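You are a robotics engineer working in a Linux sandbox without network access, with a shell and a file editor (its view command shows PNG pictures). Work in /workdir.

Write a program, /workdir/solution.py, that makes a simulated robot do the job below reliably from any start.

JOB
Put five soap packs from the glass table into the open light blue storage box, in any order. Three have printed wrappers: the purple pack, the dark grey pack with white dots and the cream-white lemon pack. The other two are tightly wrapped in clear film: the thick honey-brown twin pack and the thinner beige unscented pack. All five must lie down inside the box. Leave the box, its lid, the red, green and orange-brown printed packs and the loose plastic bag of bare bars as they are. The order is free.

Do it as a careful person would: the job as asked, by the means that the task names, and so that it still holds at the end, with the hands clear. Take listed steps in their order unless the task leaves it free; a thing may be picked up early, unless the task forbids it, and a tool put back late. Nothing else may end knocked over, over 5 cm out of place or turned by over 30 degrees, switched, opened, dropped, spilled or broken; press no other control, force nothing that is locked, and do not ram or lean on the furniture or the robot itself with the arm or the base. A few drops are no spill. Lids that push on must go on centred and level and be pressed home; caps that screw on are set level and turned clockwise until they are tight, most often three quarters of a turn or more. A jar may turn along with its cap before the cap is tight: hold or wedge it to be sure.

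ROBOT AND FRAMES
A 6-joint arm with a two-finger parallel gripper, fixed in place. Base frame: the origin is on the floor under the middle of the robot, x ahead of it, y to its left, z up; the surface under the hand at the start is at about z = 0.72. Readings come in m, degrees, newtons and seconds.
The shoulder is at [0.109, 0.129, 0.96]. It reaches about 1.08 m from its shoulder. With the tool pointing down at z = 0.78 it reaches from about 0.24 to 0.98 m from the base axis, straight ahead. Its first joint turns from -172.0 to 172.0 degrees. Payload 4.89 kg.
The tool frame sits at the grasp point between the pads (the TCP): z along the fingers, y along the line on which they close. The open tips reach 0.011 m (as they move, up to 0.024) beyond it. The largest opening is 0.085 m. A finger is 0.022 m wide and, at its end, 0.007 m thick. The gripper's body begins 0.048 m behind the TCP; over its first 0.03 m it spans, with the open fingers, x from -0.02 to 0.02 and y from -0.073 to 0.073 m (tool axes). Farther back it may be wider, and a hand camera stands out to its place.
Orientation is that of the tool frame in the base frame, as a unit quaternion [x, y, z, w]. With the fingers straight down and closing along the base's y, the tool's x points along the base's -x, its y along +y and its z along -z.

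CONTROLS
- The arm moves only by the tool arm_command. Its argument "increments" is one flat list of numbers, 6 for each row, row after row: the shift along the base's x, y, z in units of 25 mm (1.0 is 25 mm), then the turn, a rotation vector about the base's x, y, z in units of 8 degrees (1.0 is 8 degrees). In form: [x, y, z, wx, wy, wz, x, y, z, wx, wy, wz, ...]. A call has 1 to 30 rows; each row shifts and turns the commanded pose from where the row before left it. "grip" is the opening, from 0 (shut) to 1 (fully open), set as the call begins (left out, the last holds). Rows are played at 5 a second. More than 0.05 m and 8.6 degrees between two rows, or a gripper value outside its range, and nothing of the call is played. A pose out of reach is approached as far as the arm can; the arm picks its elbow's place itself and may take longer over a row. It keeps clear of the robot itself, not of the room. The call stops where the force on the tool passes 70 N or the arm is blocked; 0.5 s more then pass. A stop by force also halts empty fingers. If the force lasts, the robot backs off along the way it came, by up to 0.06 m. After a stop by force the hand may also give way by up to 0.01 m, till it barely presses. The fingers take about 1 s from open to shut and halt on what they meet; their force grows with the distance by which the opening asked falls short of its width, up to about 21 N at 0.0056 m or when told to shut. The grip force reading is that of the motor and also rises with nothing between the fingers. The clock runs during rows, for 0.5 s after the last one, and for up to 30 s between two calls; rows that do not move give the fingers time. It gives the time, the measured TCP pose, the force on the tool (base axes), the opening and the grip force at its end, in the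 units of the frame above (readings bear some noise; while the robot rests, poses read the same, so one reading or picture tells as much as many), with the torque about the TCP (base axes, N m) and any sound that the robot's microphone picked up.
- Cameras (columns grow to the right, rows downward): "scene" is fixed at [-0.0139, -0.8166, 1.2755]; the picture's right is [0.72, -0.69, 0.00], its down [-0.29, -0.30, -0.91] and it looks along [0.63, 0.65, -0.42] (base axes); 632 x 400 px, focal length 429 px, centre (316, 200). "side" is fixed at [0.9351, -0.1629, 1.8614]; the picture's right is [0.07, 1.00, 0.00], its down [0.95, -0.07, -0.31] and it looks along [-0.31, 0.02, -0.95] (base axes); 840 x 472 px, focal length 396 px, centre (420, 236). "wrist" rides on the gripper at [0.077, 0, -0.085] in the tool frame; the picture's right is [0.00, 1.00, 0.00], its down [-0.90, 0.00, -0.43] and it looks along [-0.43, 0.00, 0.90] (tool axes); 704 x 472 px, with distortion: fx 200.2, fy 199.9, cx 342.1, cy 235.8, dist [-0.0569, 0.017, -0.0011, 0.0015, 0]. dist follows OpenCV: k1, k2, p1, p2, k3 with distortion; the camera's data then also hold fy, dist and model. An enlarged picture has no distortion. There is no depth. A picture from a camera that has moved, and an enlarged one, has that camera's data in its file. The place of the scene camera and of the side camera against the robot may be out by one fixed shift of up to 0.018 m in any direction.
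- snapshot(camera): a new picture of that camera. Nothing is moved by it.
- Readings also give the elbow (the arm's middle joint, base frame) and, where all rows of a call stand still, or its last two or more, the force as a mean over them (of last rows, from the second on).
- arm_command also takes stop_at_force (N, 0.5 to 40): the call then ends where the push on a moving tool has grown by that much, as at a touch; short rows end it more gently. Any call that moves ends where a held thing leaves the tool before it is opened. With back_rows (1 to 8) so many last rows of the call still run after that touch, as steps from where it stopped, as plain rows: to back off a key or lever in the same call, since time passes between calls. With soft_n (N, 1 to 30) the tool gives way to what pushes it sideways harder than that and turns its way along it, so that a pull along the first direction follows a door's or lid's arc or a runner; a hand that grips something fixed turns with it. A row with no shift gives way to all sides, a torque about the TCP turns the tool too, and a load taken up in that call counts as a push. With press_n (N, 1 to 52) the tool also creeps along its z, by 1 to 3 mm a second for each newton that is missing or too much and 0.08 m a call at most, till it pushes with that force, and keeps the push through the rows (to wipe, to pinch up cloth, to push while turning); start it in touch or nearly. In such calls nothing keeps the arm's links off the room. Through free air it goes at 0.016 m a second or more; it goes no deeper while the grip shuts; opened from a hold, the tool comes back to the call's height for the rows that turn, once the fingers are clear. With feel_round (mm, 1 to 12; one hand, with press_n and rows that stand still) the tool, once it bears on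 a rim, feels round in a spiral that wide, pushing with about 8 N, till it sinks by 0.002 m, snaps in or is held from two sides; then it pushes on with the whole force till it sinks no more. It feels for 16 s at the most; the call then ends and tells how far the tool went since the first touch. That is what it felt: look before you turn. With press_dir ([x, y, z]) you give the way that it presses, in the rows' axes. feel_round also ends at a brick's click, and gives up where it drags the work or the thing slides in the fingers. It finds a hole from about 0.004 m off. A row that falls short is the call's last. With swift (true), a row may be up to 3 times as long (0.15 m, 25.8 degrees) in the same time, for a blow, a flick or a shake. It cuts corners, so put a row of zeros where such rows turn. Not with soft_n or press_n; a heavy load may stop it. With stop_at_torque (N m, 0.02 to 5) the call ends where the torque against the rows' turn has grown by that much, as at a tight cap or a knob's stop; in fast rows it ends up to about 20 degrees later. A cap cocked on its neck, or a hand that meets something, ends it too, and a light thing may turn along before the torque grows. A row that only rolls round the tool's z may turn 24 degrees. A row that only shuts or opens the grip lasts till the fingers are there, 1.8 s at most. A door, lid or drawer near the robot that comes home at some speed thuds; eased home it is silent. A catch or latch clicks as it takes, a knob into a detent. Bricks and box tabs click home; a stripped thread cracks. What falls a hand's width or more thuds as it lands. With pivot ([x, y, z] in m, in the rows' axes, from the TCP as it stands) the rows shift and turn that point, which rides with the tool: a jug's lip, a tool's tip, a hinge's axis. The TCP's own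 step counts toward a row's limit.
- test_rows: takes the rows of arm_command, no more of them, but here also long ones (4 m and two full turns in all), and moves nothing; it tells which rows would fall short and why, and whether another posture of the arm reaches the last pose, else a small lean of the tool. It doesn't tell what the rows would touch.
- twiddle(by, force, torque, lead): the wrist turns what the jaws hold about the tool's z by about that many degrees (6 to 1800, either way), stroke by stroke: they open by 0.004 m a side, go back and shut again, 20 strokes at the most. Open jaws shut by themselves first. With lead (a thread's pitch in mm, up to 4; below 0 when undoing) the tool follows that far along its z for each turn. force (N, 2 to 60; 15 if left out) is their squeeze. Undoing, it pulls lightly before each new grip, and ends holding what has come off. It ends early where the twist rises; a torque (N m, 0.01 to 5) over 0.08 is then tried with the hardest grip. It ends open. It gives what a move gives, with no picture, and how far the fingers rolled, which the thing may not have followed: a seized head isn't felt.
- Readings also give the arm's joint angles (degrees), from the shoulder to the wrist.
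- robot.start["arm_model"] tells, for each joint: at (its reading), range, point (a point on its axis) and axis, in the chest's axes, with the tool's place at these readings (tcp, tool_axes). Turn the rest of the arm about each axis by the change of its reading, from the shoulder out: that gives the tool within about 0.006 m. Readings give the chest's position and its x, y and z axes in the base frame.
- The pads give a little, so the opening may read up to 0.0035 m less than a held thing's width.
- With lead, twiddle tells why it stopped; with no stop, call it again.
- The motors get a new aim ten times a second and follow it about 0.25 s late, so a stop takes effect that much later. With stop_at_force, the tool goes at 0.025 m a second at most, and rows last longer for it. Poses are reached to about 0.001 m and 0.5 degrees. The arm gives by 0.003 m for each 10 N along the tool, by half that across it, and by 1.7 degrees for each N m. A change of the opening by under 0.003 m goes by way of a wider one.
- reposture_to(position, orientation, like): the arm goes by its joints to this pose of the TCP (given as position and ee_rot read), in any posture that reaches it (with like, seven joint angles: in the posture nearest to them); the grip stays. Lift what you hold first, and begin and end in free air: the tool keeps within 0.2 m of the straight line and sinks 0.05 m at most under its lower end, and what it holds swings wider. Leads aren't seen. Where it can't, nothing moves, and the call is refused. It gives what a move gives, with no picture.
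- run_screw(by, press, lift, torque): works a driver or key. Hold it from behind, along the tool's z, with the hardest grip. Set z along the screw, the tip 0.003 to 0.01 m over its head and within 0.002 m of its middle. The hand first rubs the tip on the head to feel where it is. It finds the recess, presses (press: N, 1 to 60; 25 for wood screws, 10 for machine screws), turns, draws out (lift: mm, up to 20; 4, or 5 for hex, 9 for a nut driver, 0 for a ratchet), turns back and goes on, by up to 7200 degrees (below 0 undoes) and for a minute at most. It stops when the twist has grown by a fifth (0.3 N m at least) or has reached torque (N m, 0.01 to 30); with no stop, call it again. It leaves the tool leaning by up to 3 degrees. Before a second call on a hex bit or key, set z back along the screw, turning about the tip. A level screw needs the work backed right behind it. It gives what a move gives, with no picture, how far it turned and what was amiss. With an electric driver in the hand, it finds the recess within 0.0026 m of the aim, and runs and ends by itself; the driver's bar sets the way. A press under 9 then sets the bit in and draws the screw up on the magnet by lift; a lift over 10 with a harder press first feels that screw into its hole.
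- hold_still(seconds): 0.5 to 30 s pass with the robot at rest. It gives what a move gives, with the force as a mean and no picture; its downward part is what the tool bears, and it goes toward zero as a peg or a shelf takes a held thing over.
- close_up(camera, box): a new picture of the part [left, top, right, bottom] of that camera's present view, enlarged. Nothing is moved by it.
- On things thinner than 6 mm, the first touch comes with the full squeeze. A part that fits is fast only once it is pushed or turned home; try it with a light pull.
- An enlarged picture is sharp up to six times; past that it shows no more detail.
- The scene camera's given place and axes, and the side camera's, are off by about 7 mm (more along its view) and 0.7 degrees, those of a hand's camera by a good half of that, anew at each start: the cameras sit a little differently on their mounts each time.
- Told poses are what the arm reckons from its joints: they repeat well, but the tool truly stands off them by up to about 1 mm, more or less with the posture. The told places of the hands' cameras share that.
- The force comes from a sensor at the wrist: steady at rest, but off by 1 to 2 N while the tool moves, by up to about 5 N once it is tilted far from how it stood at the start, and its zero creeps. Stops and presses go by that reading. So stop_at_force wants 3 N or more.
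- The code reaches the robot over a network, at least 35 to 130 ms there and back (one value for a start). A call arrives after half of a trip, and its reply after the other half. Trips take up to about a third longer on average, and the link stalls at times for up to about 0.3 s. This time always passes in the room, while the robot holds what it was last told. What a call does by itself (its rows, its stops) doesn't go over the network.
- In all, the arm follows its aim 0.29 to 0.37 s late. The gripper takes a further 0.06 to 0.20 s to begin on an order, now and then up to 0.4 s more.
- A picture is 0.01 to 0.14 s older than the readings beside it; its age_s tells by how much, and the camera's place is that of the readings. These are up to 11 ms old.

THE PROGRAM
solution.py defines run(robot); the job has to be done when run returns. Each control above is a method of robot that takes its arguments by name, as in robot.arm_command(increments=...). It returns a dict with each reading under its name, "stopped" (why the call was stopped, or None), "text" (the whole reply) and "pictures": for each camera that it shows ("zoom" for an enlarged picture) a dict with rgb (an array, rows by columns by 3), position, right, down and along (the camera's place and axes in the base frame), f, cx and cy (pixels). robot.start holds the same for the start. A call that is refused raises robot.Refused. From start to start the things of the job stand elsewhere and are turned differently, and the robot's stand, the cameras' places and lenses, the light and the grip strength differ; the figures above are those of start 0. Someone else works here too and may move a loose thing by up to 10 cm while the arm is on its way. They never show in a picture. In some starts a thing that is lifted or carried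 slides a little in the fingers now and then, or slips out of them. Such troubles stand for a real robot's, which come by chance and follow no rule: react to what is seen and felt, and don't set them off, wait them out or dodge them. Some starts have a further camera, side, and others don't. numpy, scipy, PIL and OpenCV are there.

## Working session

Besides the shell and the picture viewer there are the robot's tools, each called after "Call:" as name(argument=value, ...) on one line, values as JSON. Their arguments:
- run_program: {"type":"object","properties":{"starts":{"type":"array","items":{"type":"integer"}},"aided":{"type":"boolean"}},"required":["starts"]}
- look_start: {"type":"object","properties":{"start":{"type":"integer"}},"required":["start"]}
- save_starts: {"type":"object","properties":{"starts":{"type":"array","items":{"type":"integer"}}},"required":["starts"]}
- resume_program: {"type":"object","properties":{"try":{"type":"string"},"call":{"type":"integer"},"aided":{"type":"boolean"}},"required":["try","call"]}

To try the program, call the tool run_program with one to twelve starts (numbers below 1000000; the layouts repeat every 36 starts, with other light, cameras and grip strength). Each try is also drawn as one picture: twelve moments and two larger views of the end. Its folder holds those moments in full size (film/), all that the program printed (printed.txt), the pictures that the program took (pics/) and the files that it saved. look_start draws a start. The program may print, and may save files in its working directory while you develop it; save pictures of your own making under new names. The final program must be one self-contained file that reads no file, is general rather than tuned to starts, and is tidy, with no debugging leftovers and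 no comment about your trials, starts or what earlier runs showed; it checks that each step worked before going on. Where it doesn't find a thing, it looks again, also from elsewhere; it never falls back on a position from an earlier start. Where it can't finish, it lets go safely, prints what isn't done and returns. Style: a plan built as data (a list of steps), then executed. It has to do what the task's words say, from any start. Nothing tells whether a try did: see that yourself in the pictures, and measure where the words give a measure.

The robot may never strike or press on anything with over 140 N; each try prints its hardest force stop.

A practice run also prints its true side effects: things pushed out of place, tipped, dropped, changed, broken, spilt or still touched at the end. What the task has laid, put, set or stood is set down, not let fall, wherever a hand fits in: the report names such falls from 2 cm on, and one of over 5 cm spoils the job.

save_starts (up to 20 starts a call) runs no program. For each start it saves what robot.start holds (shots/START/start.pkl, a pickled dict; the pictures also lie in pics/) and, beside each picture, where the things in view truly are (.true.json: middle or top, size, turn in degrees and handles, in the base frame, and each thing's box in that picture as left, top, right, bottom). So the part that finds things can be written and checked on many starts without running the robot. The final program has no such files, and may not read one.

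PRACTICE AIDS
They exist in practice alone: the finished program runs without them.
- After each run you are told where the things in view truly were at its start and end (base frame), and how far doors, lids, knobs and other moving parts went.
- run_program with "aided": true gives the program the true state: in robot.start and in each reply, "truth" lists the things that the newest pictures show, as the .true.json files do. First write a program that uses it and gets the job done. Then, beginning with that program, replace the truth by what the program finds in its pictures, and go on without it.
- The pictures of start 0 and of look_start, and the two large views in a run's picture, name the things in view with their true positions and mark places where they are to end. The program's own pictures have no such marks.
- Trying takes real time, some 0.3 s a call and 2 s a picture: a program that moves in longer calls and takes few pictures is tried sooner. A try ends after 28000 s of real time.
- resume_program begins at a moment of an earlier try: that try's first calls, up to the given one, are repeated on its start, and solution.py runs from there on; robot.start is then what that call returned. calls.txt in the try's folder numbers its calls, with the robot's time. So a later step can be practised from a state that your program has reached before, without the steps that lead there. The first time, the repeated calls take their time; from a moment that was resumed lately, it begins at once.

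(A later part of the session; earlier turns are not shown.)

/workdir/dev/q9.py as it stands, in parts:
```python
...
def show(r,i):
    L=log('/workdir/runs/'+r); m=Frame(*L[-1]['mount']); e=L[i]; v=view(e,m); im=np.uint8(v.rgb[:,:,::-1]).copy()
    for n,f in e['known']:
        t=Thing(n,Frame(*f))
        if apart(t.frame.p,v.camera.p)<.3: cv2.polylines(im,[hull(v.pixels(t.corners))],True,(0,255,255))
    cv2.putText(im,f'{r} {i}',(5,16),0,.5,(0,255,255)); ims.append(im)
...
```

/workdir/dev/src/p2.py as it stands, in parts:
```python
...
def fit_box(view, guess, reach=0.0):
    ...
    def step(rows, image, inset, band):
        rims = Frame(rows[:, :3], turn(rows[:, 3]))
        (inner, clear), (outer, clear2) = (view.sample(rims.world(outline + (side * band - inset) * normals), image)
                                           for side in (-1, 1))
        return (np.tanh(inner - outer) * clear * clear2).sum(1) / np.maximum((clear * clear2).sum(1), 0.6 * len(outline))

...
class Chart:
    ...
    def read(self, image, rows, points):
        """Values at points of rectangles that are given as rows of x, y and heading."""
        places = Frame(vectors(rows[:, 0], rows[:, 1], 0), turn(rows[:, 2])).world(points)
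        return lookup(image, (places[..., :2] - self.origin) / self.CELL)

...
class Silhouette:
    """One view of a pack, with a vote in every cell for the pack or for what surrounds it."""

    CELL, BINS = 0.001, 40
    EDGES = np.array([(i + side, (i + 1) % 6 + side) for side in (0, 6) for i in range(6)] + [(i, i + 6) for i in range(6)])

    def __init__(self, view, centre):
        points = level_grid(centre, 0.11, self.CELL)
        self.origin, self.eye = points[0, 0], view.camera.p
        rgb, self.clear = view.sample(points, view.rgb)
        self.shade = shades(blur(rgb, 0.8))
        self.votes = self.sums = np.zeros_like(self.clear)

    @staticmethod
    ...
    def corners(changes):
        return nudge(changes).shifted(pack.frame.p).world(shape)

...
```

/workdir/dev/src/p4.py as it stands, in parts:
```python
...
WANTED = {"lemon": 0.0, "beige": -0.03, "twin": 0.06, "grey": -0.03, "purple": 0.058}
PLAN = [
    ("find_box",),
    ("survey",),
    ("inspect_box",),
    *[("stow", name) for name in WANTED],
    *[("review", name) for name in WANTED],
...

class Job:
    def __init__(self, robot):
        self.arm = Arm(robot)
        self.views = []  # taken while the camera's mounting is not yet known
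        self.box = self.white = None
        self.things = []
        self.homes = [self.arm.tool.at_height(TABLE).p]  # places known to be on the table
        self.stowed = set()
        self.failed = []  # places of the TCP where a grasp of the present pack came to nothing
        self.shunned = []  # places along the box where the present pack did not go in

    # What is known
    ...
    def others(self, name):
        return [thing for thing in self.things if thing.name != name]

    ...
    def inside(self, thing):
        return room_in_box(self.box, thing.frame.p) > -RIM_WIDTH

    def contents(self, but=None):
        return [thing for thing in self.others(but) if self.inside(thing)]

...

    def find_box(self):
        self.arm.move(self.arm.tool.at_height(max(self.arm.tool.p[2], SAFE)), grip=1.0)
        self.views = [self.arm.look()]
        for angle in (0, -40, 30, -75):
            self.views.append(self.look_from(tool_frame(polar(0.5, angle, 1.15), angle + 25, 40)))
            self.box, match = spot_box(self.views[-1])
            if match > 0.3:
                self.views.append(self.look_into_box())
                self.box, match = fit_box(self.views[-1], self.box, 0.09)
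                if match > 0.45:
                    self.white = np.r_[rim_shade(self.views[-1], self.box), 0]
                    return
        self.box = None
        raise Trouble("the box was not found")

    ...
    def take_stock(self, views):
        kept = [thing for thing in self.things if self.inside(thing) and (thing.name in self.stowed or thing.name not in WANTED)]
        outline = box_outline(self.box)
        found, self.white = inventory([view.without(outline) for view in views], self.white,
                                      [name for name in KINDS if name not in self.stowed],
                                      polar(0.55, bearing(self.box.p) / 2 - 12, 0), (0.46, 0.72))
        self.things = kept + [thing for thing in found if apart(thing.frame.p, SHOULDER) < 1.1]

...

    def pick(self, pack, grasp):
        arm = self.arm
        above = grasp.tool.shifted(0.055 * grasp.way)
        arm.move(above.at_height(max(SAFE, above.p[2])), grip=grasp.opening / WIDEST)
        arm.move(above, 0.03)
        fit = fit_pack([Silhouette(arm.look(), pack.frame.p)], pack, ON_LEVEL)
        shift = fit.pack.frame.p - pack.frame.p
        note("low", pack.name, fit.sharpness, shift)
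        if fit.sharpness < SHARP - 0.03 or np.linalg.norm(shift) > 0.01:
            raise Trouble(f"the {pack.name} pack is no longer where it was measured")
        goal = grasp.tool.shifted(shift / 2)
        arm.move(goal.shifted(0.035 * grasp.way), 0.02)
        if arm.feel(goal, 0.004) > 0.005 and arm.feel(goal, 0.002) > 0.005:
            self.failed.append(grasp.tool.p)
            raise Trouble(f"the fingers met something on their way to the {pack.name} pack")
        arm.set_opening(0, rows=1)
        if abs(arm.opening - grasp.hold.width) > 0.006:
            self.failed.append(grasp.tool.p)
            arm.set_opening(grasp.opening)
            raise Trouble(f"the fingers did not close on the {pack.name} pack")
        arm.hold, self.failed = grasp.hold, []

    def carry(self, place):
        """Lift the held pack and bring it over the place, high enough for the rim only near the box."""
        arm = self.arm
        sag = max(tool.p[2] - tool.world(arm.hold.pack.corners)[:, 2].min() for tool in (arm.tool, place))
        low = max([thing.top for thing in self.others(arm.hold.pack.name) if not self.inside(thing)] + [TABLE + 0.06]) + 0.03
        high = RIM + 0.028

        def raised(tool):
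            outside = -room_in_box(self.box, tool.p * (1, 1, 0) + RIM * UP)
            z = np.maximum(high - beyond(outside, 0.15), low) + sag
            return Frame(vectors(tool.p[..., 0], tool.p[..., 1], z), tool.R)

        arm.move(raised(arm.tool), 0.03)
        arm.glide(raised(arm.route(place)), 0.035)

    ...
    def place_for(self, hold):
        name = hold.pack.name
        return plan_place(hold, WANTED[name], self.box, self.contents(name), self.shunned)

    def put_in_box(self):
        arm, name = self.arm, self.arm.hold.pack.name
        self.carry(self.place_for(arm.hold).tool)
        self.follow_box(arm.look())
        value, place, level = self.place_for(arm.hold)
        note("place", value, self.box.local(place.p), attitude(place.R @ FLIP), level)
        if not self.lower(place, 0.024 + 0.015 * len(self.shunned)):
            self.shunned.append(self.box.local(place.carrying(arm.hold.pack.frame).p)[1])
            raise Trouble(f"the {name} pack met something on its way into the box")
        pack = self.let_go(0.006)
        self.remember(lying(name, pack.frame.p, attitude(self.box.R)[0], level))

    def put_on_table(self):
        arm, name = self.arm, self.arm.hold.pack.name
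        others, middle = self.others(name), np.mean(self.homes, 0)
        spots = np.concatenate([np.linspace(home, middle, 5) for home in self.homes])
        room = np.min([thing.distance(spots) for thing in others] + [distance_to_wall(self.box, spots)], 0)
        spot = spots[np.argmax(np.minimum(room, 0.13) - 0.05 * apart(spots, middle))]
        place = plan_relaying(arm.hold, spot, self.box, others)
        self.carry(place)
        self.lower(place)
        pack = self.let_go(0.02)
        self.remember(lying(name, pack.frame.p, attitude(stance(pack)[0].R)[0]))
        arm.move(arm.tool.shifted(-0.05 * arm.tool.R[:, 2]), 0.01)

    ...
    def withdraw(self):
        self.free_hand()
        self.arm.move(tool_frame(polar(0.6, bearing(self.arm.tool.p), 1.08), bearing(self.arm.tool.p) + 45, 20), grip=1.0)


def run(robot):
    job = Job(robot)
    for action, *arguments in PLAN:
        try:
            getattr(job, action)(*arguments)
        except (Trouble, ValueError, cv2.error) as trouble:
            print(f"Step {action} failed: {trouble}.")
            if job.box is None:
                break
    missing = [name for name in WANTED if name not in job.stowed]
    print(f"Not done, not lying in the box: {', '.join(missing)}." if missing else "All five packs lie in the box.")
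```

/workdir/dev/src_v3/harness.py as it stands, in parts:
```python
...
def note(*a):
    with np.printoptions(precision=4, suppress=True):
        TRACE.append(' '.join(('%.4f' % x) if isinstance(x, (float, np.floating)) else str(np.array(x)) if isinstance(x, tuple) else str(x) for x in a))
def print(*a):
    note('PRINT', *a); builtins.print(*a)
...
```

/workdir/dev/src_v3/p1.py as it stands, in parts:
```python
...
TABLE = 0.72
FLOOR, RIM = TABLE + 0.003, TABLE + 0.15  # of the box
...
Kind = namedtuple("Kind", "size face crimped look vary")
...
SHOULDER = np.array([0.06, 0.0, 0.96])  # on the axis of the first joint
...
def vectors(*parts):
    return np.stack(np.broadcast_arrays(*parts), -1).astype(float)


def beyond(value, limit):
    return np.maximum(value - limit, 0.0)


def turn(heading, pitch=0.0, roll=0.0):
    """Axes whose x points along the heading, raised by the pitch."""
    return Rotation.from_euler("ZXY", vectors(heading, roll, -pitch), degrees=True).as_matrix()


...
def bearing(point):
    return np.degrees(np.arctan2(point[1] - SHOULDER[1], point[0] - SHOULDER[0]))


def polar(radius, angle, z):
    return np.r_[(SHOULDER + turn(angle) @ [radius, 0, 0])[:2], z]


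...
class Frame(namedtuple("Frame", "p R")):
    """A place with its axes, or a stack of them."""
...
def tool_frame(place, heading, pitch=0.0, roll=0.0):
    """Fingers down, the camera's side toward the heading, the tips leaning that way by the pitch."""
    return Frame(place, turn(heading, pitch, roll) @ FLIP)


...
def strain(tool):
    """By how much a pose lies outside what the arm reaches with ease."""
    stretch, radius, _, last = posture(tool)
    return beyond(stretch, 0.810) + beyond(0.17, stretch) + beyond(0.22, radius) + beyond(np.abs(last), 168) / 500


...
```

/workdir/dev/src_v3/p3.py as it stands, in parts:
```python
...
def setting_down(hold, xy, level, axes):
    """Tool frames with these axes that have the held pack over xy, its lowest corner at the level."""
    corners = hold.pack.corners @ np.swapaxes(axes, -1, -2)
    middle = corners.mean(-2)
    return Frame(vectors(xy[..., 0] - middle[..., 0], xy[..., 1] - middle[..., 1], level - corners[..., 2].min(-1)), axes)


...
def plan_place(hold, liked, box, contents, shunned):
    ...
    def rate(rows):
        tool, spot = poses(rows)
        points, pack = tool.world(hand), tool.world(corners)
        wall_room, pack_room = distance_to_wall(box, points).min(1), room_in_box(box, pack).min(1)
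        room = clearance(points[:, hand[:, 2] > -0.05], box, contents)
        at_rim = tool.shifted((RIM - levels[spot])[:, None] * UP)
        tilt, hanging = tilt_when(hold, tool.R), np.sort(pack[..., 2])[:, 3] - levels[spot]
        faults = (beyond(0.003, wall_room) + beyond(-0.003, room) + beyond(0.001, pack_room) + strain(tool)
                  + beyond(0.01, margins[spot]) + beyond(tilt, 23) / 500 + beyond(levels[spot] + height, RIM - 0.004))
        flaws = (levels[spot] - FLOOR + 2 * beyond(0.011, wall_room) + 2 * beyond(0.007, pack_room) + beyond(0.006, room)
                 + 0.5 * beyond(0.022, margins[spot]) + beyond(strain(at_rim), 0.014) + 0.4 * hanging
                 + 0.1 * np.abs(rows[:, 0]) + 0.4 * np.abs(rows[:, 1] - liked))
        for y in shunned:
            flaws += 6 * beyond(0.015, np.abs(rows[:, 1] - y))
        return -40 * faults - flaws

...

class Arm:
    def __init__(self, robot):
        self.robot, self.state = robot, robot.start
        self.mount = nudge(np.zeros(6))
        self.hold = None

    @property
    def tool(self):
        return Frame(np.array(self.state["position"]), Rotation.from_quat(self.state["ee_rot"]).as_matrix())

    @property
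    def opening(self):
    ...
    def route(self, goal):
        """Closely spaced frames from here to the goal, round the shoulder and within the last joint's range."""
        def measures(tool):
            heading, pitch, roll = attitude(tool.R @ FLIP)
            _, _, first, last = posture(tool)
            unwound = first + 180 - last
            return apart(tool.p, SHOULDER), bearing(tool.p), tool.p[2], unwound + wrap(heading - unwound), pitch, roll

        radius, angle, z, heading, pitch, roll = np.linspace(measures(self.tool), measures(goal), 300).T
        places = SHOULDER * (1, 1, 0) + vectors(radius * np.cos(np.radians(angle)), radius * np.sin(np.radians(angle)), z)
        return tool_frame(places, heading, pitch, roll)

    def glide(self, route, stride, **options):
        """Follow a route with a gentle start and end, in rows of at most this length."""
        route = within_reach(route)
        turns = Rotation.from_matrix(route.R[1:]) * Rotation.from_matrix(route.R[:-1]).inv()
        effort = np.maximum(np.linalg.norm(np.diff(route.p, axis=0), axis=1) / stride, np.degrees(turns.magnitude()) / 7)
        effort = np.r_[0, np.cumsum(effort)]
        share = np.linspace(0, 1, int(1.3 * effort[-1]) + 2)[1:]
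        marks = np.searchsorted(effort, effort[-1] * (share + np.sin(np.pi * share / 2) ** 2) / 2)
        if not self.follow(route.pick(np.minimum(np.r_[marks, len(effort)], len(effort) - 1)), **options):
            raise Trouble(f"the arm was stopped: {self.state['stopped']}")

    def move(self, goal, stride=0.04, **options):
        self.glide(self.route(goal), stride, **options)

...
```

```bash
cd /workdir/dev/src; python - <<'E'
def sub(f,a,b):
    s=open(f).read(); assert s.count(a)==1,(f,a,s.count(a)); open(f,'w').write(s.replace(a,b))
import re
s=open('p1.py').read()
s=re.sub(r'(    "\w+": Kind\(\(.*?\), \(.*?\), (?:True|False),) (\(.*\)\),)\n', lambda m: m.group(1)+'\n'+' '*(m.group(1).index('Kind(')+5)+m.group(2)+'\n', s)
open('p1.py','w').write(s)
sub('p2.py','''        return (np.tanh(inner - outer) * clear * clear2).sum(1) / np.maximum((clear * clear2).sum(1), 0.6 * len(outline))''',
'''        seen = clear * clear2
        return (np.tanh(inner - outer) * seen).sum(1) / np.maximum(seen.sum(1), 0.6 * len(outline))''')
sub('p2.py','''    EDGES = np.array([(i + side, (i + 1) % 6 + side) for side in (0, 6) for i in range(6)] + [(i, i + 6) for i in range(6)])''',
'''    EDGES = np.array([(i + side, (i + 1) % 6 + side) for side in (0, 6) for i in range(6)]
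                     + [(i, i + 6) for i in range(6)])''')
sub('p3.py','''    middle = corners.mean(-2)
    return Frame(vectors(xy[..., 0] - middle[..., 0], xy[..., 1] - middle[..., 1], level - corners[..., 2].min(-1)), axes)''',
'''    place = xy - corners.mean(-2)
    return Frame(vectors(place[..., 0], place[..., 1], level - corners[..., 2].min(-1)), axes)''')
sub('p3.py','''        flaws = (levels[spot] - FLOOR + 2 * beyond(0.011, wall_room) + 2 * beyond(0.007, pack_room) + beyond(0.006, room)
                 + 0.5 * beyond(0.022, margins[spot]) + beyond(strain(at_rim), 0.014) + 0.4 * hanging
                 + 0.1 * np.abs(rows[:, 0]) + 0.4 * np.abs(rows[:, 1] - liked))''',
'''        flaws = (levels[spot] - FLOOR + 2 * beyond(0.011, wall_room) + 2 * beyond(0.007, pack_room)
                 + beyond(0.006, room) + 0.5 * beyond(0.022, margins[spot]) + beyond(strain(at_rim), 0.014)
                 + 0.4 * hanging + 0.1 * np.abs(rows[:, 0]) + 0.4 * np.abs(rows[:, 1] - liked))''')
sub('p3.py','''        places = SHOULDER * (1, 1, 0) + vectors(radius * np.cos(np.radians(angle)), radius * np.sin(np.radians(angle)), z)
''','''        places = vectors(*SHOULDER[:2], z) + radius[:, None] * turn(angle)[..., 0]
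''')
sub('p3.py','''        effort = np.maximum(np.linalg.norm(np.diff(route.p, axis=0), axis=1) / stride, np.degrees(turns.magnitude()) / 7)
        effort = np.r_[0, np.cumsum(effort)]''','''        lengths = np.linalg.norm(np.diff(route.p, axis=0), axis=1)
        effort = np.r_[0, np.cumsum(np.maximum(lengths / stride, np.degrees(turns.magnitude()) / 7))]''')
sub('p4.py','''        kept = [thing for thing in self.things if self.inside(thing) and (thing.name in self.stowed or thing.name not in WANTED)]
''','''        """Replace what is known of the things on the table by what these views show."""
        kept = [thing for thing in self.contents() if thing.name in self.stowed or thing.name not in WANTED]
''')
sub('p4.py','''        low = max([thing.top for thing in self.others(arm.hold.pack.name) if not self.inside(thing)] + [TABLE + 0.06]) + 0.03
        high = RIM + 0.028
''','''        tops = [thing.top for thing in self.others(arm.hold.pack.name) if not self.inside(thing)]
        low, high = max(tops + [TABLE + 0.06]) + 0.03, RIM + 0.028
''')
sub('p4.py','''        self.arm.move(tool_frame(polar(0.6, bearing(self.arm.tool.p), 1.08), bearing(self.arm.tool.p) + 45, 20), grip=1.0)
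''','''        angle = bearing(self.arm.tool.p)
        self.arm.move(tool_frame(polar(0.6, angle, 1.08), angle + 45, 20), grip=1.0)
''')
sub('p4.py','''    def pick(self, pack, grasp):
''','''    def pick(self, pack, grasp):
        """Grip a pack, after a last look from just above it, and check the width that is held."""
''')
sub('p4.py','''    def put_in_box(self):
''','''    def put_in_box(self):
        """Carry the held pack to the box, check the box's place and set the pack down in it."""
''')
sub('p4.py','''    def put_on_table(self):
''','''    def put_on_table(self):
        """Lay the held pack flat on a free part of the table."""
''')
sub('p4.py','''        value, place, level = self.place_for(arm.hold)
        note("place", value, self.box''','''        _, place, level = self.place_for(arm.hold)
        note("place", _, self.box''')
sub('p4.py','''    def find_box(self):
''','''    def find_box(self):
        """Look round till the box is seen, and confirm it from above."""
''')
sub('p4.py','''def run(robot):
''','''def run(robot):
    """Execute PLAN. The order of the packs is free, so one that fails does not hold up the others."""
''')
sub('p3.py','''class Arm:
''','''class Arm:
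    """The robot's moves, and what its fingers hold."""

''')
sub('p4.py','''class Job:
''','''class Job:
    """What is known of the room, and the steps of PLAN."""

''')
sub('p1.py','''def beyond(value, limit):
''','''def beyond(value, limit):
    """By how much the value exceeds the limit, or zero."""
''')
E
sh ../final.sh; awk 'length>120{print FNR": "$0}' /workdir/solution.py; cd /workdir; python - <<'E'
import ast,re,collections
s=open('solution.py').read(); t=ast.parse(s)
words=collections.Counter(re.findall(r'\w+',s))
names=[n.name for n in ast.walk(t) if isinstance(n,(ast.FunctionDef,ast.ClassDef))]+[n.id for n in ast.walk(t) if isinstance(n,ast.Name) and isinstance(n.ctx,ast.Store)]+[n.attr for n in ast.walk(t) if isinstance(n,ast.Attribute) and isinstance(n.ctx,ast.Store)]
print('once',sorted({n for n in names if words[n]<2}))
for f in ast.walk(t):
    if isinstance(f,ast.FunctionDef):
        st={n.id for n in ast.walk(f) if isinstance(n,ast.Name) and isinstance(n.ctx,ast.Store)}|{a.arg for a in f.args.args}; ld={n.id for n in ast.walk(f) if isinstance(n,ast.Name) and isinstance(n.ctx,ast.Load)}
        if st-ld-{'_','self'}: print(f.name,st-ld)
ns={}; exec(s,ns); print('note' in s, 'open(' in s, 'truth' in s)
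import numpy as np
h=ns['usual_hold']('lemon',8); print(ns['setting_down'](h,np.array([.5,0,.73]),.72,ns['turn'](np.arange(3.),8)@ns['FLIP']).p)
E
sed -n '/^PLAN/,/^SAFE/p;/^def run/,$p' solution.py
```

```text
once ['run']
True False False
[[ 4.97422100e-01  0.00000000e+00  7.47342711e-01]
 [ 4.97422493e-01 -4.49905567e-05  7.47342711e-01]
 [ 4.97423670e-01 -8.99674089e-05  7.47342711e-01]]
PLAN. Every pack is measured before it is gripped and again in the box; one that
has been moved, has slipped or lies badly is looked for and taken anew.
Lengths are in metres and angles in degrees, in the base frame unless noted.
"""
from collections import namedtuple

import cv2
import numpy as np
from scipy import ndimage
from scipy.optimize import least_squares
from scipy.spatial.transform import Rotation

TABLE = 0.72
FLOOR, RIM = TABLE + 0.003, TABLE + 0.15  # of the box
RIM_HALF = np.array([0.095, 0.145])  # the box's x runs across it, away from the robot
RIM_WIDTH, RIM_CORNER, WALL_SLOPE = 0.011, 0.04, 0.136

# size: length, width, thickness. face: the part of the top that shows in a picture.
# look: ln(R/G), ln(B/G) and ln(brightness), each less that of the box's rim, and
# ln(strength of the print). vary: how much light and camera change these.
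Kind = namedtuple("Kind", "size face crimped look vary")
KINDS = {
    "lemon": Kind((0.115, 0.056, 0.030), (0.100, 0.054), True,
                  (0.275, -0.225, 0.04, -3.4), (0.025, 0.035, 0.17, 0.22)),
    "beige": Kind((0.119, 0.072, 0.034), (0.104, 0.068), False,
                  (0.285, -0.205, -0.2, -4.1), (0.025, 0.03, 0.17, 0.22)),
    "twin": Kind((0.123, 0.062, 0.062), (0.107, 0.058), False,
                 (0.372, -0.272, -0.28, -4.15), (0.025, 0.03, 0.17, 0.25)),
    "grey": Kind((0.119, 0.056, 0.032), (0.103, 0.053), True,
                 (0.18, -0.075, -0.52, -3.5), (0.03, 0.035, 0.22, 0.2)),
    "purple": Kind((0.109, 0.062, 0.029), (0.098, 0.059), True,
                   (0.57, 0.18, -0.57, -3.25), (0.07, 0.07, 0.2, 0.35)),
    "red": Kind((0.115, 0.058, 0.035), (0.102, 0.055), True,
                (0.8, -0.195, -0.57, -3.15), (0.14, 0.04, 0.2, 0.4)),
    "green": Kind((0.123, 0.060, 0.044), (0.108, 0.056), True,
                  (0.03, -0.39, -0.6, -3.15), (0.05, 0.06, 0.2, 0.35)),
    "mint": Kind((0.109, 0.062, 0.029), (0.098, 0.059), True,
                 (0.07, -0.22, -0.19, -3.35), (0.03, 0.035, 0.17, 0.35)),
    "orange": Kind((0.115, 0.058, 0.040), (0.102, 0.055), True,
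                   (0.48, -0.43, -0.6, -3.2), (0.05, 0.06, 0.2, 0.35)),
    "bag": Kind((0.140, 0.085, 0.060), (0.100, 0.056), False,
                (0.237, -0.168, -0.16, -4.4), (0.025, 0.03, 0.17, 0.25)),
}

BOX_LIGHT = np.array([-0.07, 0.055, -0.15, 0.35])  # added to a look by the blue walls
BOX_VARY = np.array([1.2, 1.2, 1.6, 2.0])

SHOULDER = np.array([0.06, 0.0, 0.96])  # on the axis of the first joint
CAMERA = np.array([0.077, 0.0, -0.085])  # in the tool frame
WIDEST = 0.085
FLIP = np.diag([1.0, -1.0, -1.0])
UP = np.array([0.0, 0.0, 1.0])


# ---------------------------------------------------------------- geometry

def wrap(angle, period=360.0):
    return (angle + period / 2) % period - period / 2


def unit(vector):
    return vector / np.linalg.norm(vector, axis=-1, keepdims=True)


def vectors(*parts):
    return np.stack(np.broadcast_arrays(*parts), -1).astype(float)


def beyond(value, limit):
    """By how much the value exceeds the limit, or zero."""
    return np.maximum(value - limit, 0.0)


def turn(heading, pitch=0.0, roll=0.0):
    """Axes whose x points along the heading, raised by the pitch."""
    return Rotation.from_euler("ZXY", vectors(heading, roll, -pitch), degrees=True).as_matrix()


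def attitude(axes):
    heading, roll, pitch = Rotation.from_matrix(axes).as_euler("ZXY", degrees=True)
    return heading, -pitch, roll


def bearing(point):
    return np.degrees(np.arctan2(point[1] - SHOULDER[1], point[0] - SHOULDER[0]))


def polar(radius, angle, z):
    return np.r_[(SHOULDER + turn(angle) @ [radius, 0, 0])[:2], z]


def apart(a, b):
    """Level distance between two points."""
    return np.linalg.norm(a[..., :2] - b[..., :2], axis=-1)


class Frame(namedtuple("Frame", "p R")):
    """A place with its axes, or a stack of them."""

    def world(self, points):
        return self.p[..., None, :] + points @ np.swapaxes(self.R, -1, -2)

    def local(self, points):
        return (points - self.p) @ self.R

    def shifted(self, by):
        return Frame(self.p + by, self.R)

    def at_height(self, z):
        return self.shifted((z - self.p[2]) * UP)

    def carrying(self, inner):
        return Frame(self.p + self.R @ inner.p, self.R @ inner.R)

    def seen_from(self, outer):
        return Frame(outer.local(self.p), outer.R.T @ self.R)

    def pick(self, index):
        return Frame(self.p[index], self.R[index])


def tool_frame(place, heading, pitch=0.0, roll=0.0):
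    """Fingers down, the camera's side toward the heading, the tips leaning that way by the pitch."""
    return Frame(place, turn(heading, pitch, roll) @ FLIP)


class Thing(namedtuple("Thing", "name frame")):
    """A block of a known kind; its x runs along its length and its z through its thickness."""

    @property
    def half(self):
        return np.array(KINDS[self.name].size) / 2

    @property
    def corners(self):
        return self.frame.world(self.half * [(x, y, z) for x in (-1, 1) for y in (-1, 1) for z in (-1, 1)])

    @property
    def top(self):
        return self.corners[:, 2].max()

    @property
    def tilt(self):
        """Angle from lying on a broadest face."""
        broad = np.abs(self.frame.R[2, self.half == self.half.min()]).max()
        return np.degrees(np.arccos(min(broad, 1.0)))

    def distance(self, points):
        out = np.abs(self.frame.local(points)) - self.half
        return np.linalg.norm(np.maximum(out, 0), axis=-1) + np.minimum(out.max(-1), 0)

    def heights(self, points):
        """Height of the upper surface over points at z = 0; zero beside the block."""
        start, way = self.frame.local(points), self.frame.R[2] + 1e-9
        ends = np.stack([(-self.half - start) / way, (self.half - start) / way])
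        enter, leave = ends.min(0).max(-1), ends.max(0).min(-1)
        return np.where(enter < leave, leave, 0.0)


def lying(name, xy, heading, on=TABLE):
    return Thing(name, Frame(np.r_[xy[:2], on + KINDS[name].size[2] / 2], turn(heading)))


def room_in_box(box, points):
    """Level distance from points to the inside of the wall; negative outside."""
    local = box.local(points)
    corner = RIM_CORNER - RIM_WIDTH
    out = np.abs(local[..., :2]) - (RIM_HALF - RIM_CORNER) + WALL_SLOPE * beyond(RIM, points[..., 2:])
    return corner - np.linalg.norm(np.maximum(out, 0), axis=-1) - np.minimum(out.max(-1), 0)


def distance_to_wall(box, points):
    room = room_in_box(box, points)
    at_latch = np.abs(box.local(points)[..., 0]) < 0.06
    side = np.maximum(room, -room - np.where(at_latch, 0.04, 0.025))
    over = points[..., 2] - RIM
    return np.where(over > 0, np.hypot(np.maximum(side, 0), over), side)


def rim_outline():
    """Points on the outer edge of the rim, away from the latches, and their outward normals."""
    arc = np.radians(np.arange(7.5, 90, 15))
    normals = np.vstack([vectors(np.cos(arc), np.sin(arc), 0), np.tile([1, 0, 0], (10, 1))])
    x, y = RIM_HALF - RIM_CORNER
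    centres = vectors(x, np.r_[np.full(len(arc), y), np.linspace(0.005, y, 10)], 0)
    mirrors = np.array([(1, 1, 1), (1, -1, 1), (-1, 1, 1), (-1, -1, 1)])[:, None]
    return ((centres + RIM_CORNER * normals) * mirrors).reshape(-1, 3), (normals * mirrors).reshape(-1, 3)


def climb(score, start, spread, rounds=8, crowd=120):
    """Maximise score, which rates rows of parameters, by the cross-entropy method."""
    random = np.random.default_rng(0)
    best = mean = np.array(start, float)
    cover = np.diag(np.square(np.array(spread, float)))
    for _ in range(rounds):
        rows = np.vstack([best, mean, random.multivariate_normal(mean, cover, crowd, method="eigh")])
        values = score(rows)
        elite = rows[np.argsort(-values)[:crowd // 8]]
        cover = 0.35 * cover + 0.65 * (elite - mean).T @ (elite - mean) / len(elite)
        mean, best = elite.mean(0), elite[0]
    return best, values.max()


# ---------------------------------------------------------------- the robot's shape

def tip_reach(opening):
    """How far the fingertips stand beyond the TCP."""
    return 0.011 + 0.010 * np.sqrt(beyond(1, np.square(opening / WIDEST)))


def finger_sections(opening):
    """Corners of the cross-sections of one finger from its tip back, in the tool frame."""
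    pad, tip = opening / 2, tip_reach(opening)
    sections = [(0.011, pad, pad + 0.007, tip), (0.011, pad, pad + 0.0105, tip - 0.007),
                (0.011, pad, pad + 0.012, tip - 0.036), (0.015, pad, pad + 0.029, tip - 0.043),
                (0.018, 0.005, 0.067, -0.085)]
    return np.array([[(side * x, y, z) for side in (-1, 1) for y in (inner, outer)] for x, inner, outer, z in sections])


def hand_points(opening):
    """Points on the outer edges of fingers, body and camera, in the tool frame."""
    outer = finger_sections(opening)[:, 1::2]
    lines = [(outer[0], outer[1], 2), (outer[1], outer[2], 4), (outer[3], outer[4], 5),
             ((-0.052, 0.016, -0.077), (-0.052, 0.016, -0.112), 5),
             ((0.066, 0.013, -0.074), (0.089, 0.013, -0.083), 3),
             ((0.089, 0.013, -0.083), (0.095, 0.013, -0.105), 4)]
    for angle in np.radians(np.arange(15, 180, 30)):
        x, y = 0.039 * np.cos(angle), 0.039 * np.sin(angle)
        lines.append(((x, y, -0.085), (x, y, -0.17), 8))
    half = np.vstack([np.linspace(a, b, count).reshape(-1, 3) for a, b, count in lines])
    return np.vstack([half, half * (1, -1, 1)])


def posture(tool):
    """Distance from shoulder to wrist, the wrist's lead over the first axis, and joints 1 and 6."""
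    along, across = tool.R[..., 2], tool.R[..., 0]
    wrist = tool.p - 0.242 * along - SHOULDER
    radius = np.hypot(wrist[..., 0], wrist[..., 1])
    first = np.arctan2(wrist[..., 1], wrist[..., 0]) - np.arcsin(np.minimum(1, 0.134 / radius))
    side = vectors(-np.sin(first), np.cos(first), 0)
    link = unit(np.cross(side, along))
    last = np.arctan2((np.cross(link, across) * along).sum(-1), (link * across).sum(-1))
    stretch = np.linalg.norm(wrist + 0.1 * link - 0.134 * side, axis=-1)
    return stretch, radius, np.degrees(first), np.degrees(last)


def strain(tool):
    """By how much a pose lies outside what the arm reaches with ease."""
    stretch, radius, _, last = posture(tool)
    return beyond(stretch, 0.810) + beyond(0.17, stretch) + beyond(0.22, radius) + beyond(np.abs(last), 168) / 500


def within_reach(tool):
    """The pose, drawn in toward the shoulder where the arm is too short for it."""
    inward = unit((SHOULDER - tool.p) * (1, 1, 0))
    for _ in range(3):
        tool = tool.shifted(inward * beyond(posture(tool)[0], 0.813)[..., None])
    return tool


# ---------------------------------------------------------------- pictures

def blur(image, sigma):
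    return cv2.GaussianBlur(image, (0, 0), sigma)


def shades(rgb):
    """ln(R/G), ln(B/G) and ln(brightness): a change of light only adds to these."""
    red, green, blue = np.moveaxis(np.log(np.float32(rgb) + 4), -1, 0)
    return np.stack([red - green, blue - green, (red + green + blue) / 3], -1)


def lookup(image, columns_rows):
    return cv2.remap(image, np.float32(columns_rows), None, cv2.INTER_LINEAR)


def hull(columns_rows):
    return cv2.convexHull(np.int32(np.round(columns_rows)))


def level_grid(centre, half, step):
    x, y = (np.arange(-reach, reach + step / 2, step) for reach in np.broadcast_to(half, 2))
    return centre + vectors(x, y[:, None], 0)


class View:
    """A wrist picture with the camera's place and a map of the pixels that the hand leaves clear."""

    def __init__(self, picture, tool, opening, mount):
        self.picture, self.tool, self.opening = picture, tool, opening
        self.rgb = np.float32(picture["rgb"])
        self.told = Frame(np.array(picture["position"]), np.c_[picture["right"], picture["down"], picture["along"]])
        self.camera = self.told.carrying(mount)
        mask = np.zeros(self.rgb.shape[:2], np.uint8)
        finger = finger_sections(opening)
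        parts = [finger[i:i + 2].reshape(-1, 3) * (1, side, 1) for i in range(4) for side in (-1, 1)]
        parts.append([(x, y, -0.052) for x in (-0.06, 0.024) for y in (-0.04, 0.04)])
        for part in parts:
            cv2.fillConvexPoly(mask, hull(self.pixels(tool.world(np.array(part)))), 1)
        mask[[0, -1]] = mask[:, [0, -1]] = 1
        self.clear = np.clip(cv2.distanceTransform(1 - mask, cv2.DIST_L2, 3) / 4 - 1, 0, 1)

    def remounted(self, mount):
        return View(self.picture, self.tool, self.opening, mount)

    def without(self, points):
        """The same view with the outline of these points blanked out."""
        view = object.__new__(View)
        vars(view).update(vars(self), clear=self.clear.copy())
        cv2.fillConvexPoly(view.clear, hull(self.pixels(points)), 0)
        return view

    def pixels(self, points):
        x, y, z = np.moveaxis(self.camera.local(points), -1, 0)
        z = np.maximum(z, 0.4 * np.hypot(x, y) + 1e-6)
        x, y, lens = x / z, y / z, self.picture
        k1, k2, p1, p2, k3 = lens["dist"]
        r2 = x * x + y * y
        gain = 1 + r2 * (k1 + r2 * (k2 + r2 * k3))
        return np.stack([lens["cx"] - 0.5 + lens["f"] * (x * gain + 2 * p1 * x * y + p2 * (r2 + 2 * x * x)),
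                         lens["cy"] - 0.5 + lens["fy"] * (y * gain + p1 * (r2 + 2 * y * y) + 2 * p2 * x * y)], -1)

    def rays(self, pixels):
        """Directions in the camera's own axes."""
        lens = self.picture
        matrix = np.array([[lens["f"], 0, lens["cx"] - 0.5], [0, lens["fy"], lens["cy"] - 0.5], [0, 0, 1]])
        flat = cv2.undistortPointsIter(np.float64(pixels)[:, None], matrix, np.float64(lens["dist"]),
                                       None, None, (3, 20, 1e-6))[:, 0]
        return unit(vectors(*flat.T, 1))

    def sample(self, points, image):
        pixels = self.pixels(points)
        return lookup(image, pixels), lookup(self.clear, pixels)


def nudge(change):
    """The frame for a shift and a rotation vector in degrees, or a stack of them."""
    return Frame(change[..., :3], Rotation.from_rotvec(change[..., 3:], degrees=True).as_matrix())


def calibrate(views):
    """The camera's true place against the told one: rays to the same feature must meet."""
    sift = cv2.SIFT_create(1500, contrastThreshold=0.015, enable_precise_upscale=True)
    features = []
    for index, view in enumerate(views):
        mask = cv2.erode(np.uint8(view.clear), np.ones((21, 21), np.uint8))
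        keys, codes = sift.detectAndCompute(cv2.cvtColor(np.uint8(view.rgb), cv2.COLOR_RGB2GRAY), mask)
        if len(keys) > 2:
            features.append((index, keys, view.rays([key.pt for key in keys]), np.sqrt(codes / codes.sum(1)[:, None])))
    pairs = [(i, j, rays[best.queryIdx], rays2[best.trainIdx], keys[best.queryIdx].size + keys2[best.trainIdx].size)
< truncated lines 356-661 >
... sorted({0, 1, 2} - {across}, key=lambda axis: steep[axis])
    x, z = pack.frame.R[:, along], pack.frame.R[:, upward] * np.sign(pack.frame.R[2, upward])
    return Frame(pack.frame.p, np.c_[x, np.cross(z, x), z]), pack.half[[along, across, upward]]


def usual_bite(half):
    """How far the fingertips reach down the pack's sides."""
    return min(0.03, 2 * half[2] - 0.009)


def gripping(base, half, bite, lean, along=0.0, aside=0.0, twist=0.0, slant=0.0):
    """The tool frame for a grip on a pack that has this stance."""
    axes = turn(twist, lean, slant) @ FLIP
    place = vectors(along, aside, half[2] - bite) - tip_reach(2 * half[1]) * axes[..., 2]
    return Frame(base.p + place @ base.R.T, base.R @ axes)


def usual_hold(name, lean):
    pack = lying(name, (0, 0), 0)
    tool = gripping(pack.frame, pack.half, usual_bite(pack.half), lean)
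    return Hold(Thing(name, pack.frame.seen_from(tool)), 2 * pack.half[1])


def plan_grasp(pack, best_lean, box, things, failed):
    """The grasp with room for the fingers that is nearest to the usual one and unlike the failed ones."""
    upright, half = stance(pack)
    near = [thing for thing in things if apart(thing.frame.p, pack.frame.p) < 0.2]
    deepest, plans = usual_bite(half), []
    for end in (0, 180):
        base = Frame(upright.p, upright.R @ turn(end))
        way = unit(UP - base.R[:, 1] * base.R[2, 1])
        for gap in (0.011, 0.007, 0.004):
            opening = min(WIDEST, 2 * (half[1] + gap))
            hand = hand_points(opening)

            def rate(rows):
                bite, lean, along, aside, twist, slant = rows.T
                tool = gripping(base, half, *rows.T)
                points = tool.world(hand)
                room = np.minimum(clearance(points, box, near), clearance(points + 0.04 * way, box, []))
                play = opening / 2 - half[1] - np.abs(aside) - np.radians(0.011 * np.abs(twist) + bite * np.abs(slant))
                faults = (beyond(-0.003, room) + beyond(0.003, play) + beyond(bite, deepest) + beyond(0.012, bite)
                          + beyond(np.abs(along), half[0] - 0.015) + strain(tool) + beyond(lean_of(tool), 42) / 500
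                          + beyond(np.abs(rows[:, 4:]), 12).sum(1) / 500)
                flaws = (3 * beyond(0.004, room) + beyond(0.008, play) + 0.4 * np.abs(along) + 0.5 * np.abs(aside)
                         + 0.7 * (deepest - bite) + (np.abs(lean - best_lean) + np.abs(twist) + np.abs(slant)) / 2000
                         + beyond(lean_of(tool), 25) / 2000 + strain(tool.shifted(0.06 * way))
                         + np.abs(posture(tool)[3] - 135) / 3e5)
                for other in failed:
                    flaws += 2 * beyond(0.012, np.linalg.norm(tool.p - other, axis=-1))
                return -20 * faults - flaws

            row, value = climb(rate, (deepest, best_lean, 0, 0, 0, 0), (0.003, 8, 0.012, 0.002, 2, 2), 10, 80)
            hold = Hold(Thing(pack.name, pack.frame.seen_from(gripping(base, half, *row[:3]))), 2 * half[1])
            plans.append((value, Grasp(gripping(base, half, *row), opening, way, hold)))
            if value > -0.004:
                break
    value, grasp = max(plans, key=lambda plan: plan[0])
    return grasp if value > -0.12 else None


def resting_places(name, box, contents):
    """For a pack laid across the box: places along the box, the level there and the margin against tipping."""
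    grid = level_grid(0, (0.05, 0.13), 0.002)
    heights = np.max([np.full(grid.shape[:2], FLOOR)] + [thing.heights(box.world(grid)) for thing in contents], 0)
    places = []
    for y in np.arange(-0.09, 0.0901, 0.002):
        under = np.abs(grid[:, 0, 1] - y) <= KINDS[name].size[1] / 2 + 0.002
        level = heights[under].max()
        bearers = grid[under][heights[under] > level - 0.007][:, :2] - (0, y)
        places.append((y, level, min(bearers.max(0).min(), -bearers.min(0).max())))
    return np.array(places).T


def setting_down(hold, xy, level, axes):
    """Tool frames with these axes that have the held pack over xy, its lowest corner at the level."""
    corners = hold.pack.corners @ np.swapaxes(axes, -1, -2)
    place = xy - corners.mean(-2)
    return Frame(vectors(place[..., 0], place[..., 1], level - corners[..., 2].min(-1)), axes)


def tilt_when(hold, axes):
    broad = hold.pack.frame.R[:, hold.pack.half == hold.pack.half.min()]
    return np.degrees(np.arccos(np.minimum(np.abs(axes[..., 2, :] @ broad).max(-1), 1)))


def plan_place(hold, liked, box, contents, shunned):
    """A low, steady place in the box that the hand can reach."""
    ys, levels, margins = resting_places(hold.pack.name, box, contents)
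    hand, corners = hand_points(hold.width + 0.006), hold.pack.corners
    heading = attitude(box.R)[0]
    height = 2 * hold.pack.half[2]

    def poses(rows):
        x, y, pitch, roll = rows.T
        spot = np.abs(y[:, None] - ys).argmin(1)
        return setting_down(hold, box.world(vectors(x, y, 0)), levels[spot], turn(heading, pitch, roll) @ FLIP), spot

    def rate(rows):
        tool, spot = poses(rows)
        points, pack = tool.world(hand), tool.world(corners)
        wall_room, pack_room = distance_to_wall(box, points).min(1), room_in_box(box, pack).min(1)
        room = clearance(points[:, hand[:, 2] > -0.05], box, contents)
        at_rim = tool.shifted((RIM - levels[spot])[:, None] * UP)
        tilt, hanging = tilt_when(hold, tool.R), np.sort(pack[..., 2])[:, 3] - levels[spot]
        faults = (beyond(0.003, wall_room) + beyond(-0.003, room) + beyond(0.001, pack_room) + strain(tool)
                  + beyond(0.01, margins[spot]) + beyond(tilt, 23) / 500 + beyond(levels[spot] + height, RIM - 0.004))
        flaws = (levels[spot] - FLOOR + 2 * beyond(0.011, wall_room) + 2 * beyond(0.007, pack_room)
                 + beyond(0.006, room) + 0.5 * beyond(0.022, margins[spot]) + beyond(strain(at_rim), 0.014)
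                 + 0.4 * hanging + 0.1 * np.abs(rows[:, 0]) + 0.4 * np.abs(rows[:, 1] - liked))
        for y in shunned:
            flaws += 6 * beyond(0.015, np.abs(rows[:, 1] - y))
        return -40 * faults - flaws

    pitches = np.arange(-10, 41, 2.0)
    level_pitch = pitches[np.argmin(tilt_when(hold, turn(0, pitches) @ FLIP))]
    rows = np.stack(np.meshgrid(0, ys[1::2], level_pitch, np.arange(-20, 21, 5)), -1).reshape(-1, 4)
    row, value = climb(rate, rows[np.argmax(rate(rows))], (0.003, 0.003, 1, 3), 8, 80)
    tool, spot = poses(row[None])
    return Place(value, tool.pick(0), levels[spot[0]])


def plan_relaying(hold, xy, box, things):
    """A tool frame that sets the held pack on the table at xy, as nearly flat as the hand allows."""
    hand = hand_points(min(WIDEST, hold.width + 0.02))
    near = [thing for thing in things if apart(thing.frame.p, xy) < 0.25]

    def poses(rows):
        return setting_down(hold, xy, TABLE, turn(*rows.T) @ FLIP)

    def rate(rows):
        tool = poses(rows)
        faults = beyond(0.002, clearance(tool.world(hand), box, near)) + strain(tool) + beyond(lean_of(tool), 48) / 500
        return -20 * faults - tilt_when(hold, tool.R) / 1000 - np.abs(posture(tool)[3] - 120) / 1e5

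    rows = np.stack(np.meshgrid(np.arange(0, 360, 20), *[np.arange(-45, 46, 15)] * 2), -1).reshape(-1, 3)
    row, _ = climb(rate, rows[np.argmax(rate(rows))], (10, 6, 6))
    return poses(row[None]).pick(0)


def plan_touch(pack, box, things):
    """A tool frame that has the shut tips on top of a pack and a free way along the fingers, or None."""
    top = pack.frame.at_height(pack.heights(pack.frame.p * (1, 1, 0))).p
    axes = turn(np.tile(np.arange(0, 360, 15), 7), np.repeat(np.arange(-36, 37, 12), 24)) @ FLIP
    tools = Frame(top - tip_reach(0) * axes[..., 2], axes)
    way = tools.shifted(-np.arange(0, 0.17, 0.02)[:, None, None] * axes[..., 2])
    room = clearance(way.world(hand_points(0)), box, things)
    values = (np.minimum(room, 0.015) - 5 * strain(way)).min(0) - lean_of(tools) / 5000
    return tools.pick(np.argmax(values)) if values.max() > -0.005 else None


def plan_drag(pack, tool, box, things, middle):
    """A level shift toward the middle that gives a hemmed-in pack more room and pushes nothing."""
    base, half = stance(pack)
    points = np.vstack([base.world(level_grid(0, 1, 0.25).reshape(-1, 3) * half), tool.world(hand_points(0))])
    shifts = turn(np.arange(0, 360, 10))[:, None, :, 0] * np.linspace(0, 0.09, 10)[:, None]
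    moved = points + shifts[:, :, None]
    gaps = np.min([distance_to_wall(box, moved)] + [thing.distance(moved) for thing in things], -1)
    squeeze = np.maximum.accumulate(beyond(np.minimum(gaps[..., :1], 0) - 0.002, gaps).sum(0), 1)
    faults = squeeze + strain(tool.shifted(shifts))
    values = np.minimum(gaps.min(0), 0.03) - 8 * faults - 0.15 * apart(base.p + shifts, middle)
    return shifts[:, 3:].reshape(-1, 3)[np.argmax(values[:, 3:])]


def looking_down(point, heading, offset):
    """A tool frame that has the camera over the point, by this offset ahead and to the left."""
    plans = []
    for turned in (0, 180, 90, -90):
        for pitch in (12, 16, 20, 25, 30):
            axes = turn(heading + turned, pitch) @ FLIP
            tool = Frame(np.r_[point[:2], RIM + 0.16] - axes @ CAMERA, axes)
            both = max(strain(tool.shifted(turn(heading + turned) @ [-0.01, side, 0])) for side in (-0.07, 0.07))
            cost = 10 * both + pitch / 1000 + (0.03 if turned % 180 else 0) + abs(posture(tool)[3] - 135) / 1e4
            plans.append((cost, tool.shifted(turn(heading + turned) @ [*offset, 0])))
    return min(plans, key=lambda plan: plan[0])[1]


# ---------------------------------------------------------------- moving the arm

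class Trouble(Exception):
    """A step did not work out."""


class Slipped(Trouble):
    """The held pack has left the fingers."""


class Arm:
    """The robot's moves, and what its fingers hold."""

    def __init__(self, robot):
        self.robot, self.state = robot, robot.start
        self.mount = nudge(np.zeros(6))
        self.hold = None

    @property
    def tool(self):
        return Frame(np.array(self.state["position"]), Rotation.from_quat(self.state["ee_rot"]).as_matrix())

    @property
    def opening(self):
        return self.state["grip_width"]

    def look(self):
        picture = self.robot.snapshot(camera="wrist")["pictures"]["wrist"]
        return View(picture, self.tool, self.opening, self.mount)

    def follow(self, path, **options):
        """Play a stack of tool frames as rows; False if the arm was stopped on the way."""
        for first in range(0, len(path.p), 30):
            here, part = self.tool, path.pick(slice(first, first + 30))
            shifts = np.diff(np.vstack([here.p, part.p]), axis=0)
            turns = Rotation.from_matrix(part.R) * Rotation.from_matrix([here.R, *part.R[:-1]]).inv()
            rows = np.hstack([shifts / 0.025, turns.as_rotvec(degrees=True) / 8])
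            try:
                self.state = self.robot.arm_command(increments=rows.ravel().tolist(), **options)
            except self.robot.Refused as refusal:
                raise Trouble(f"a move was refused: {refusal}") from refusal
            stop = self.state["stopped"] or ""
            if self.hold and ("left the tool" in stop or self.opening < self.hold.width - 0.01):
                raise Slipped(f"the {self.hold.pack.name} pack slipped out of the fingers")
            if stop:
                return False
        return True

    def route(self, goal):
        """Closely spaced frames from here to the goal, round the shoulder and within the last joint's range."""
        def measures(tool):
            heading, pitch, roll = attitude(tool.R @ FLIP)
            _, _, first, last = posture(tool)
            unwound = first + 180 - last
            return apart(tool.p, SHOULDER), bearing(tool.p), tool.p[2], unwound + wrap(heading - unwound), pitch, roll

        radius, angle, z, heading, pitch, roll = np.linspace(measures(self.tool), measures(goal), 300).T
        places = vectors(*SHOULDER[:2], z) + radius[:, None] * turn(angle)[..., 0]
        return tool_frame(places, heading, pitch, roll)

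    def glide(self, route, stride, **options):
        """Follow a route with a gentle start and end, in rows of at most this length."""
        route = within_reach(route)
        turns = Rotation.from_matrix(route.R[1:]) * Rotation.from_matrix(route.R[:-1]).inv()
        lengths = np.linalg.norm(np.diff(route.p, axis=0), axis=1)
        effort = np.r_[0, np.cumsum(np.maximum(lengths / stride, np.degrees(turns.magnitude()) / 7))]
        share = np.linspace(0, 1, int(1.3 * effort[-1]) + 2)[1:]
        marks = np.searchsorted(effort, effort[-1] * (share + np.sin(np.pi * share / 2) ** 2) / 2)
        if not self.follow(route.pick(np.minimum(np.r_[marks, len(effort)], len(effort) - 1)), **options):
            raise Trouble(f"the arm was stopped: {self.state['stopped']}")

    def move(self, goal, stride=0.04, **options):
        self.glide(self.route(goal), stride, **options)

    def stroke(self, goal, stride, **options):
        """Go straight to the goal at an even pace."""
        here = self.tool
        count = int(np.linalg.norm(goal.p - here.p) / stride) + 1
        places = np.linspace(here.p, goal.p, count + 1)[1:]
        self.follow(within_reach(Frame(places, np.tile(goal.R, (count, 1, 1)))), **options)

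    def feel(self, goal, stride):
        """Go toward the goal till something is touched; returns how far above it the hand then is."""
        self.stroke(goal, stride, stop_at_force=4)
        return self.tool.p[2] - goal.p[2]

    def set_opening(self, width, rows=3):
        here = self.tool
        self.follow(Frame(np.tile(here.p, (rows, 1)), np.tile(here.R, (rows, 1, 1))), grip=min(width / WIDEST, 1.0))


# ---------------------------------------------------------------- the job

# The packs to stow, each with the place along the box, from its middle, where it should best lie.
WANTED = {"lemon": 0.0, "beige": -0.03, "twin": 0.06, "grey": -0.03, "purple": 0.058}

PLAN = [
    ("find_box",),
    ("survey",),
    ("inspect_box",),
    *[("stow", name) for name in WANTED],
    *[("review", name) for name in WANTED],
    ("withdraw",),
]
ATTEMPTS = 10
SAFE = RIM + 0.06  # a height of the TCP at which the empty hand clears everything
def run(robot):
    """Execute PLAN. The order of the packs is free, so one that fails does not hold up the others."""
    job = Job(robot)
    for action, *arguments in PLAN:
        try:
            getattr(job, action)(*arguments)
        except (Trouble, ValueError, cv2.error) as trouble:
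            print(f"Step {action} failed: {trouble}.")
            if job.box is None:
                break
    missing = [name for name in WANTED if name not in job.stowed]
    print(f"Not done, not lying in the box: {', '.join(missing)}." if missing else "All five packs lie in the box.")
```

```bash
cd /workdir; md5sum solution.py; cp solution.py dev/final_v1.py
```

```text
a8efd158c8161f906da884140382b456  solution.py
```

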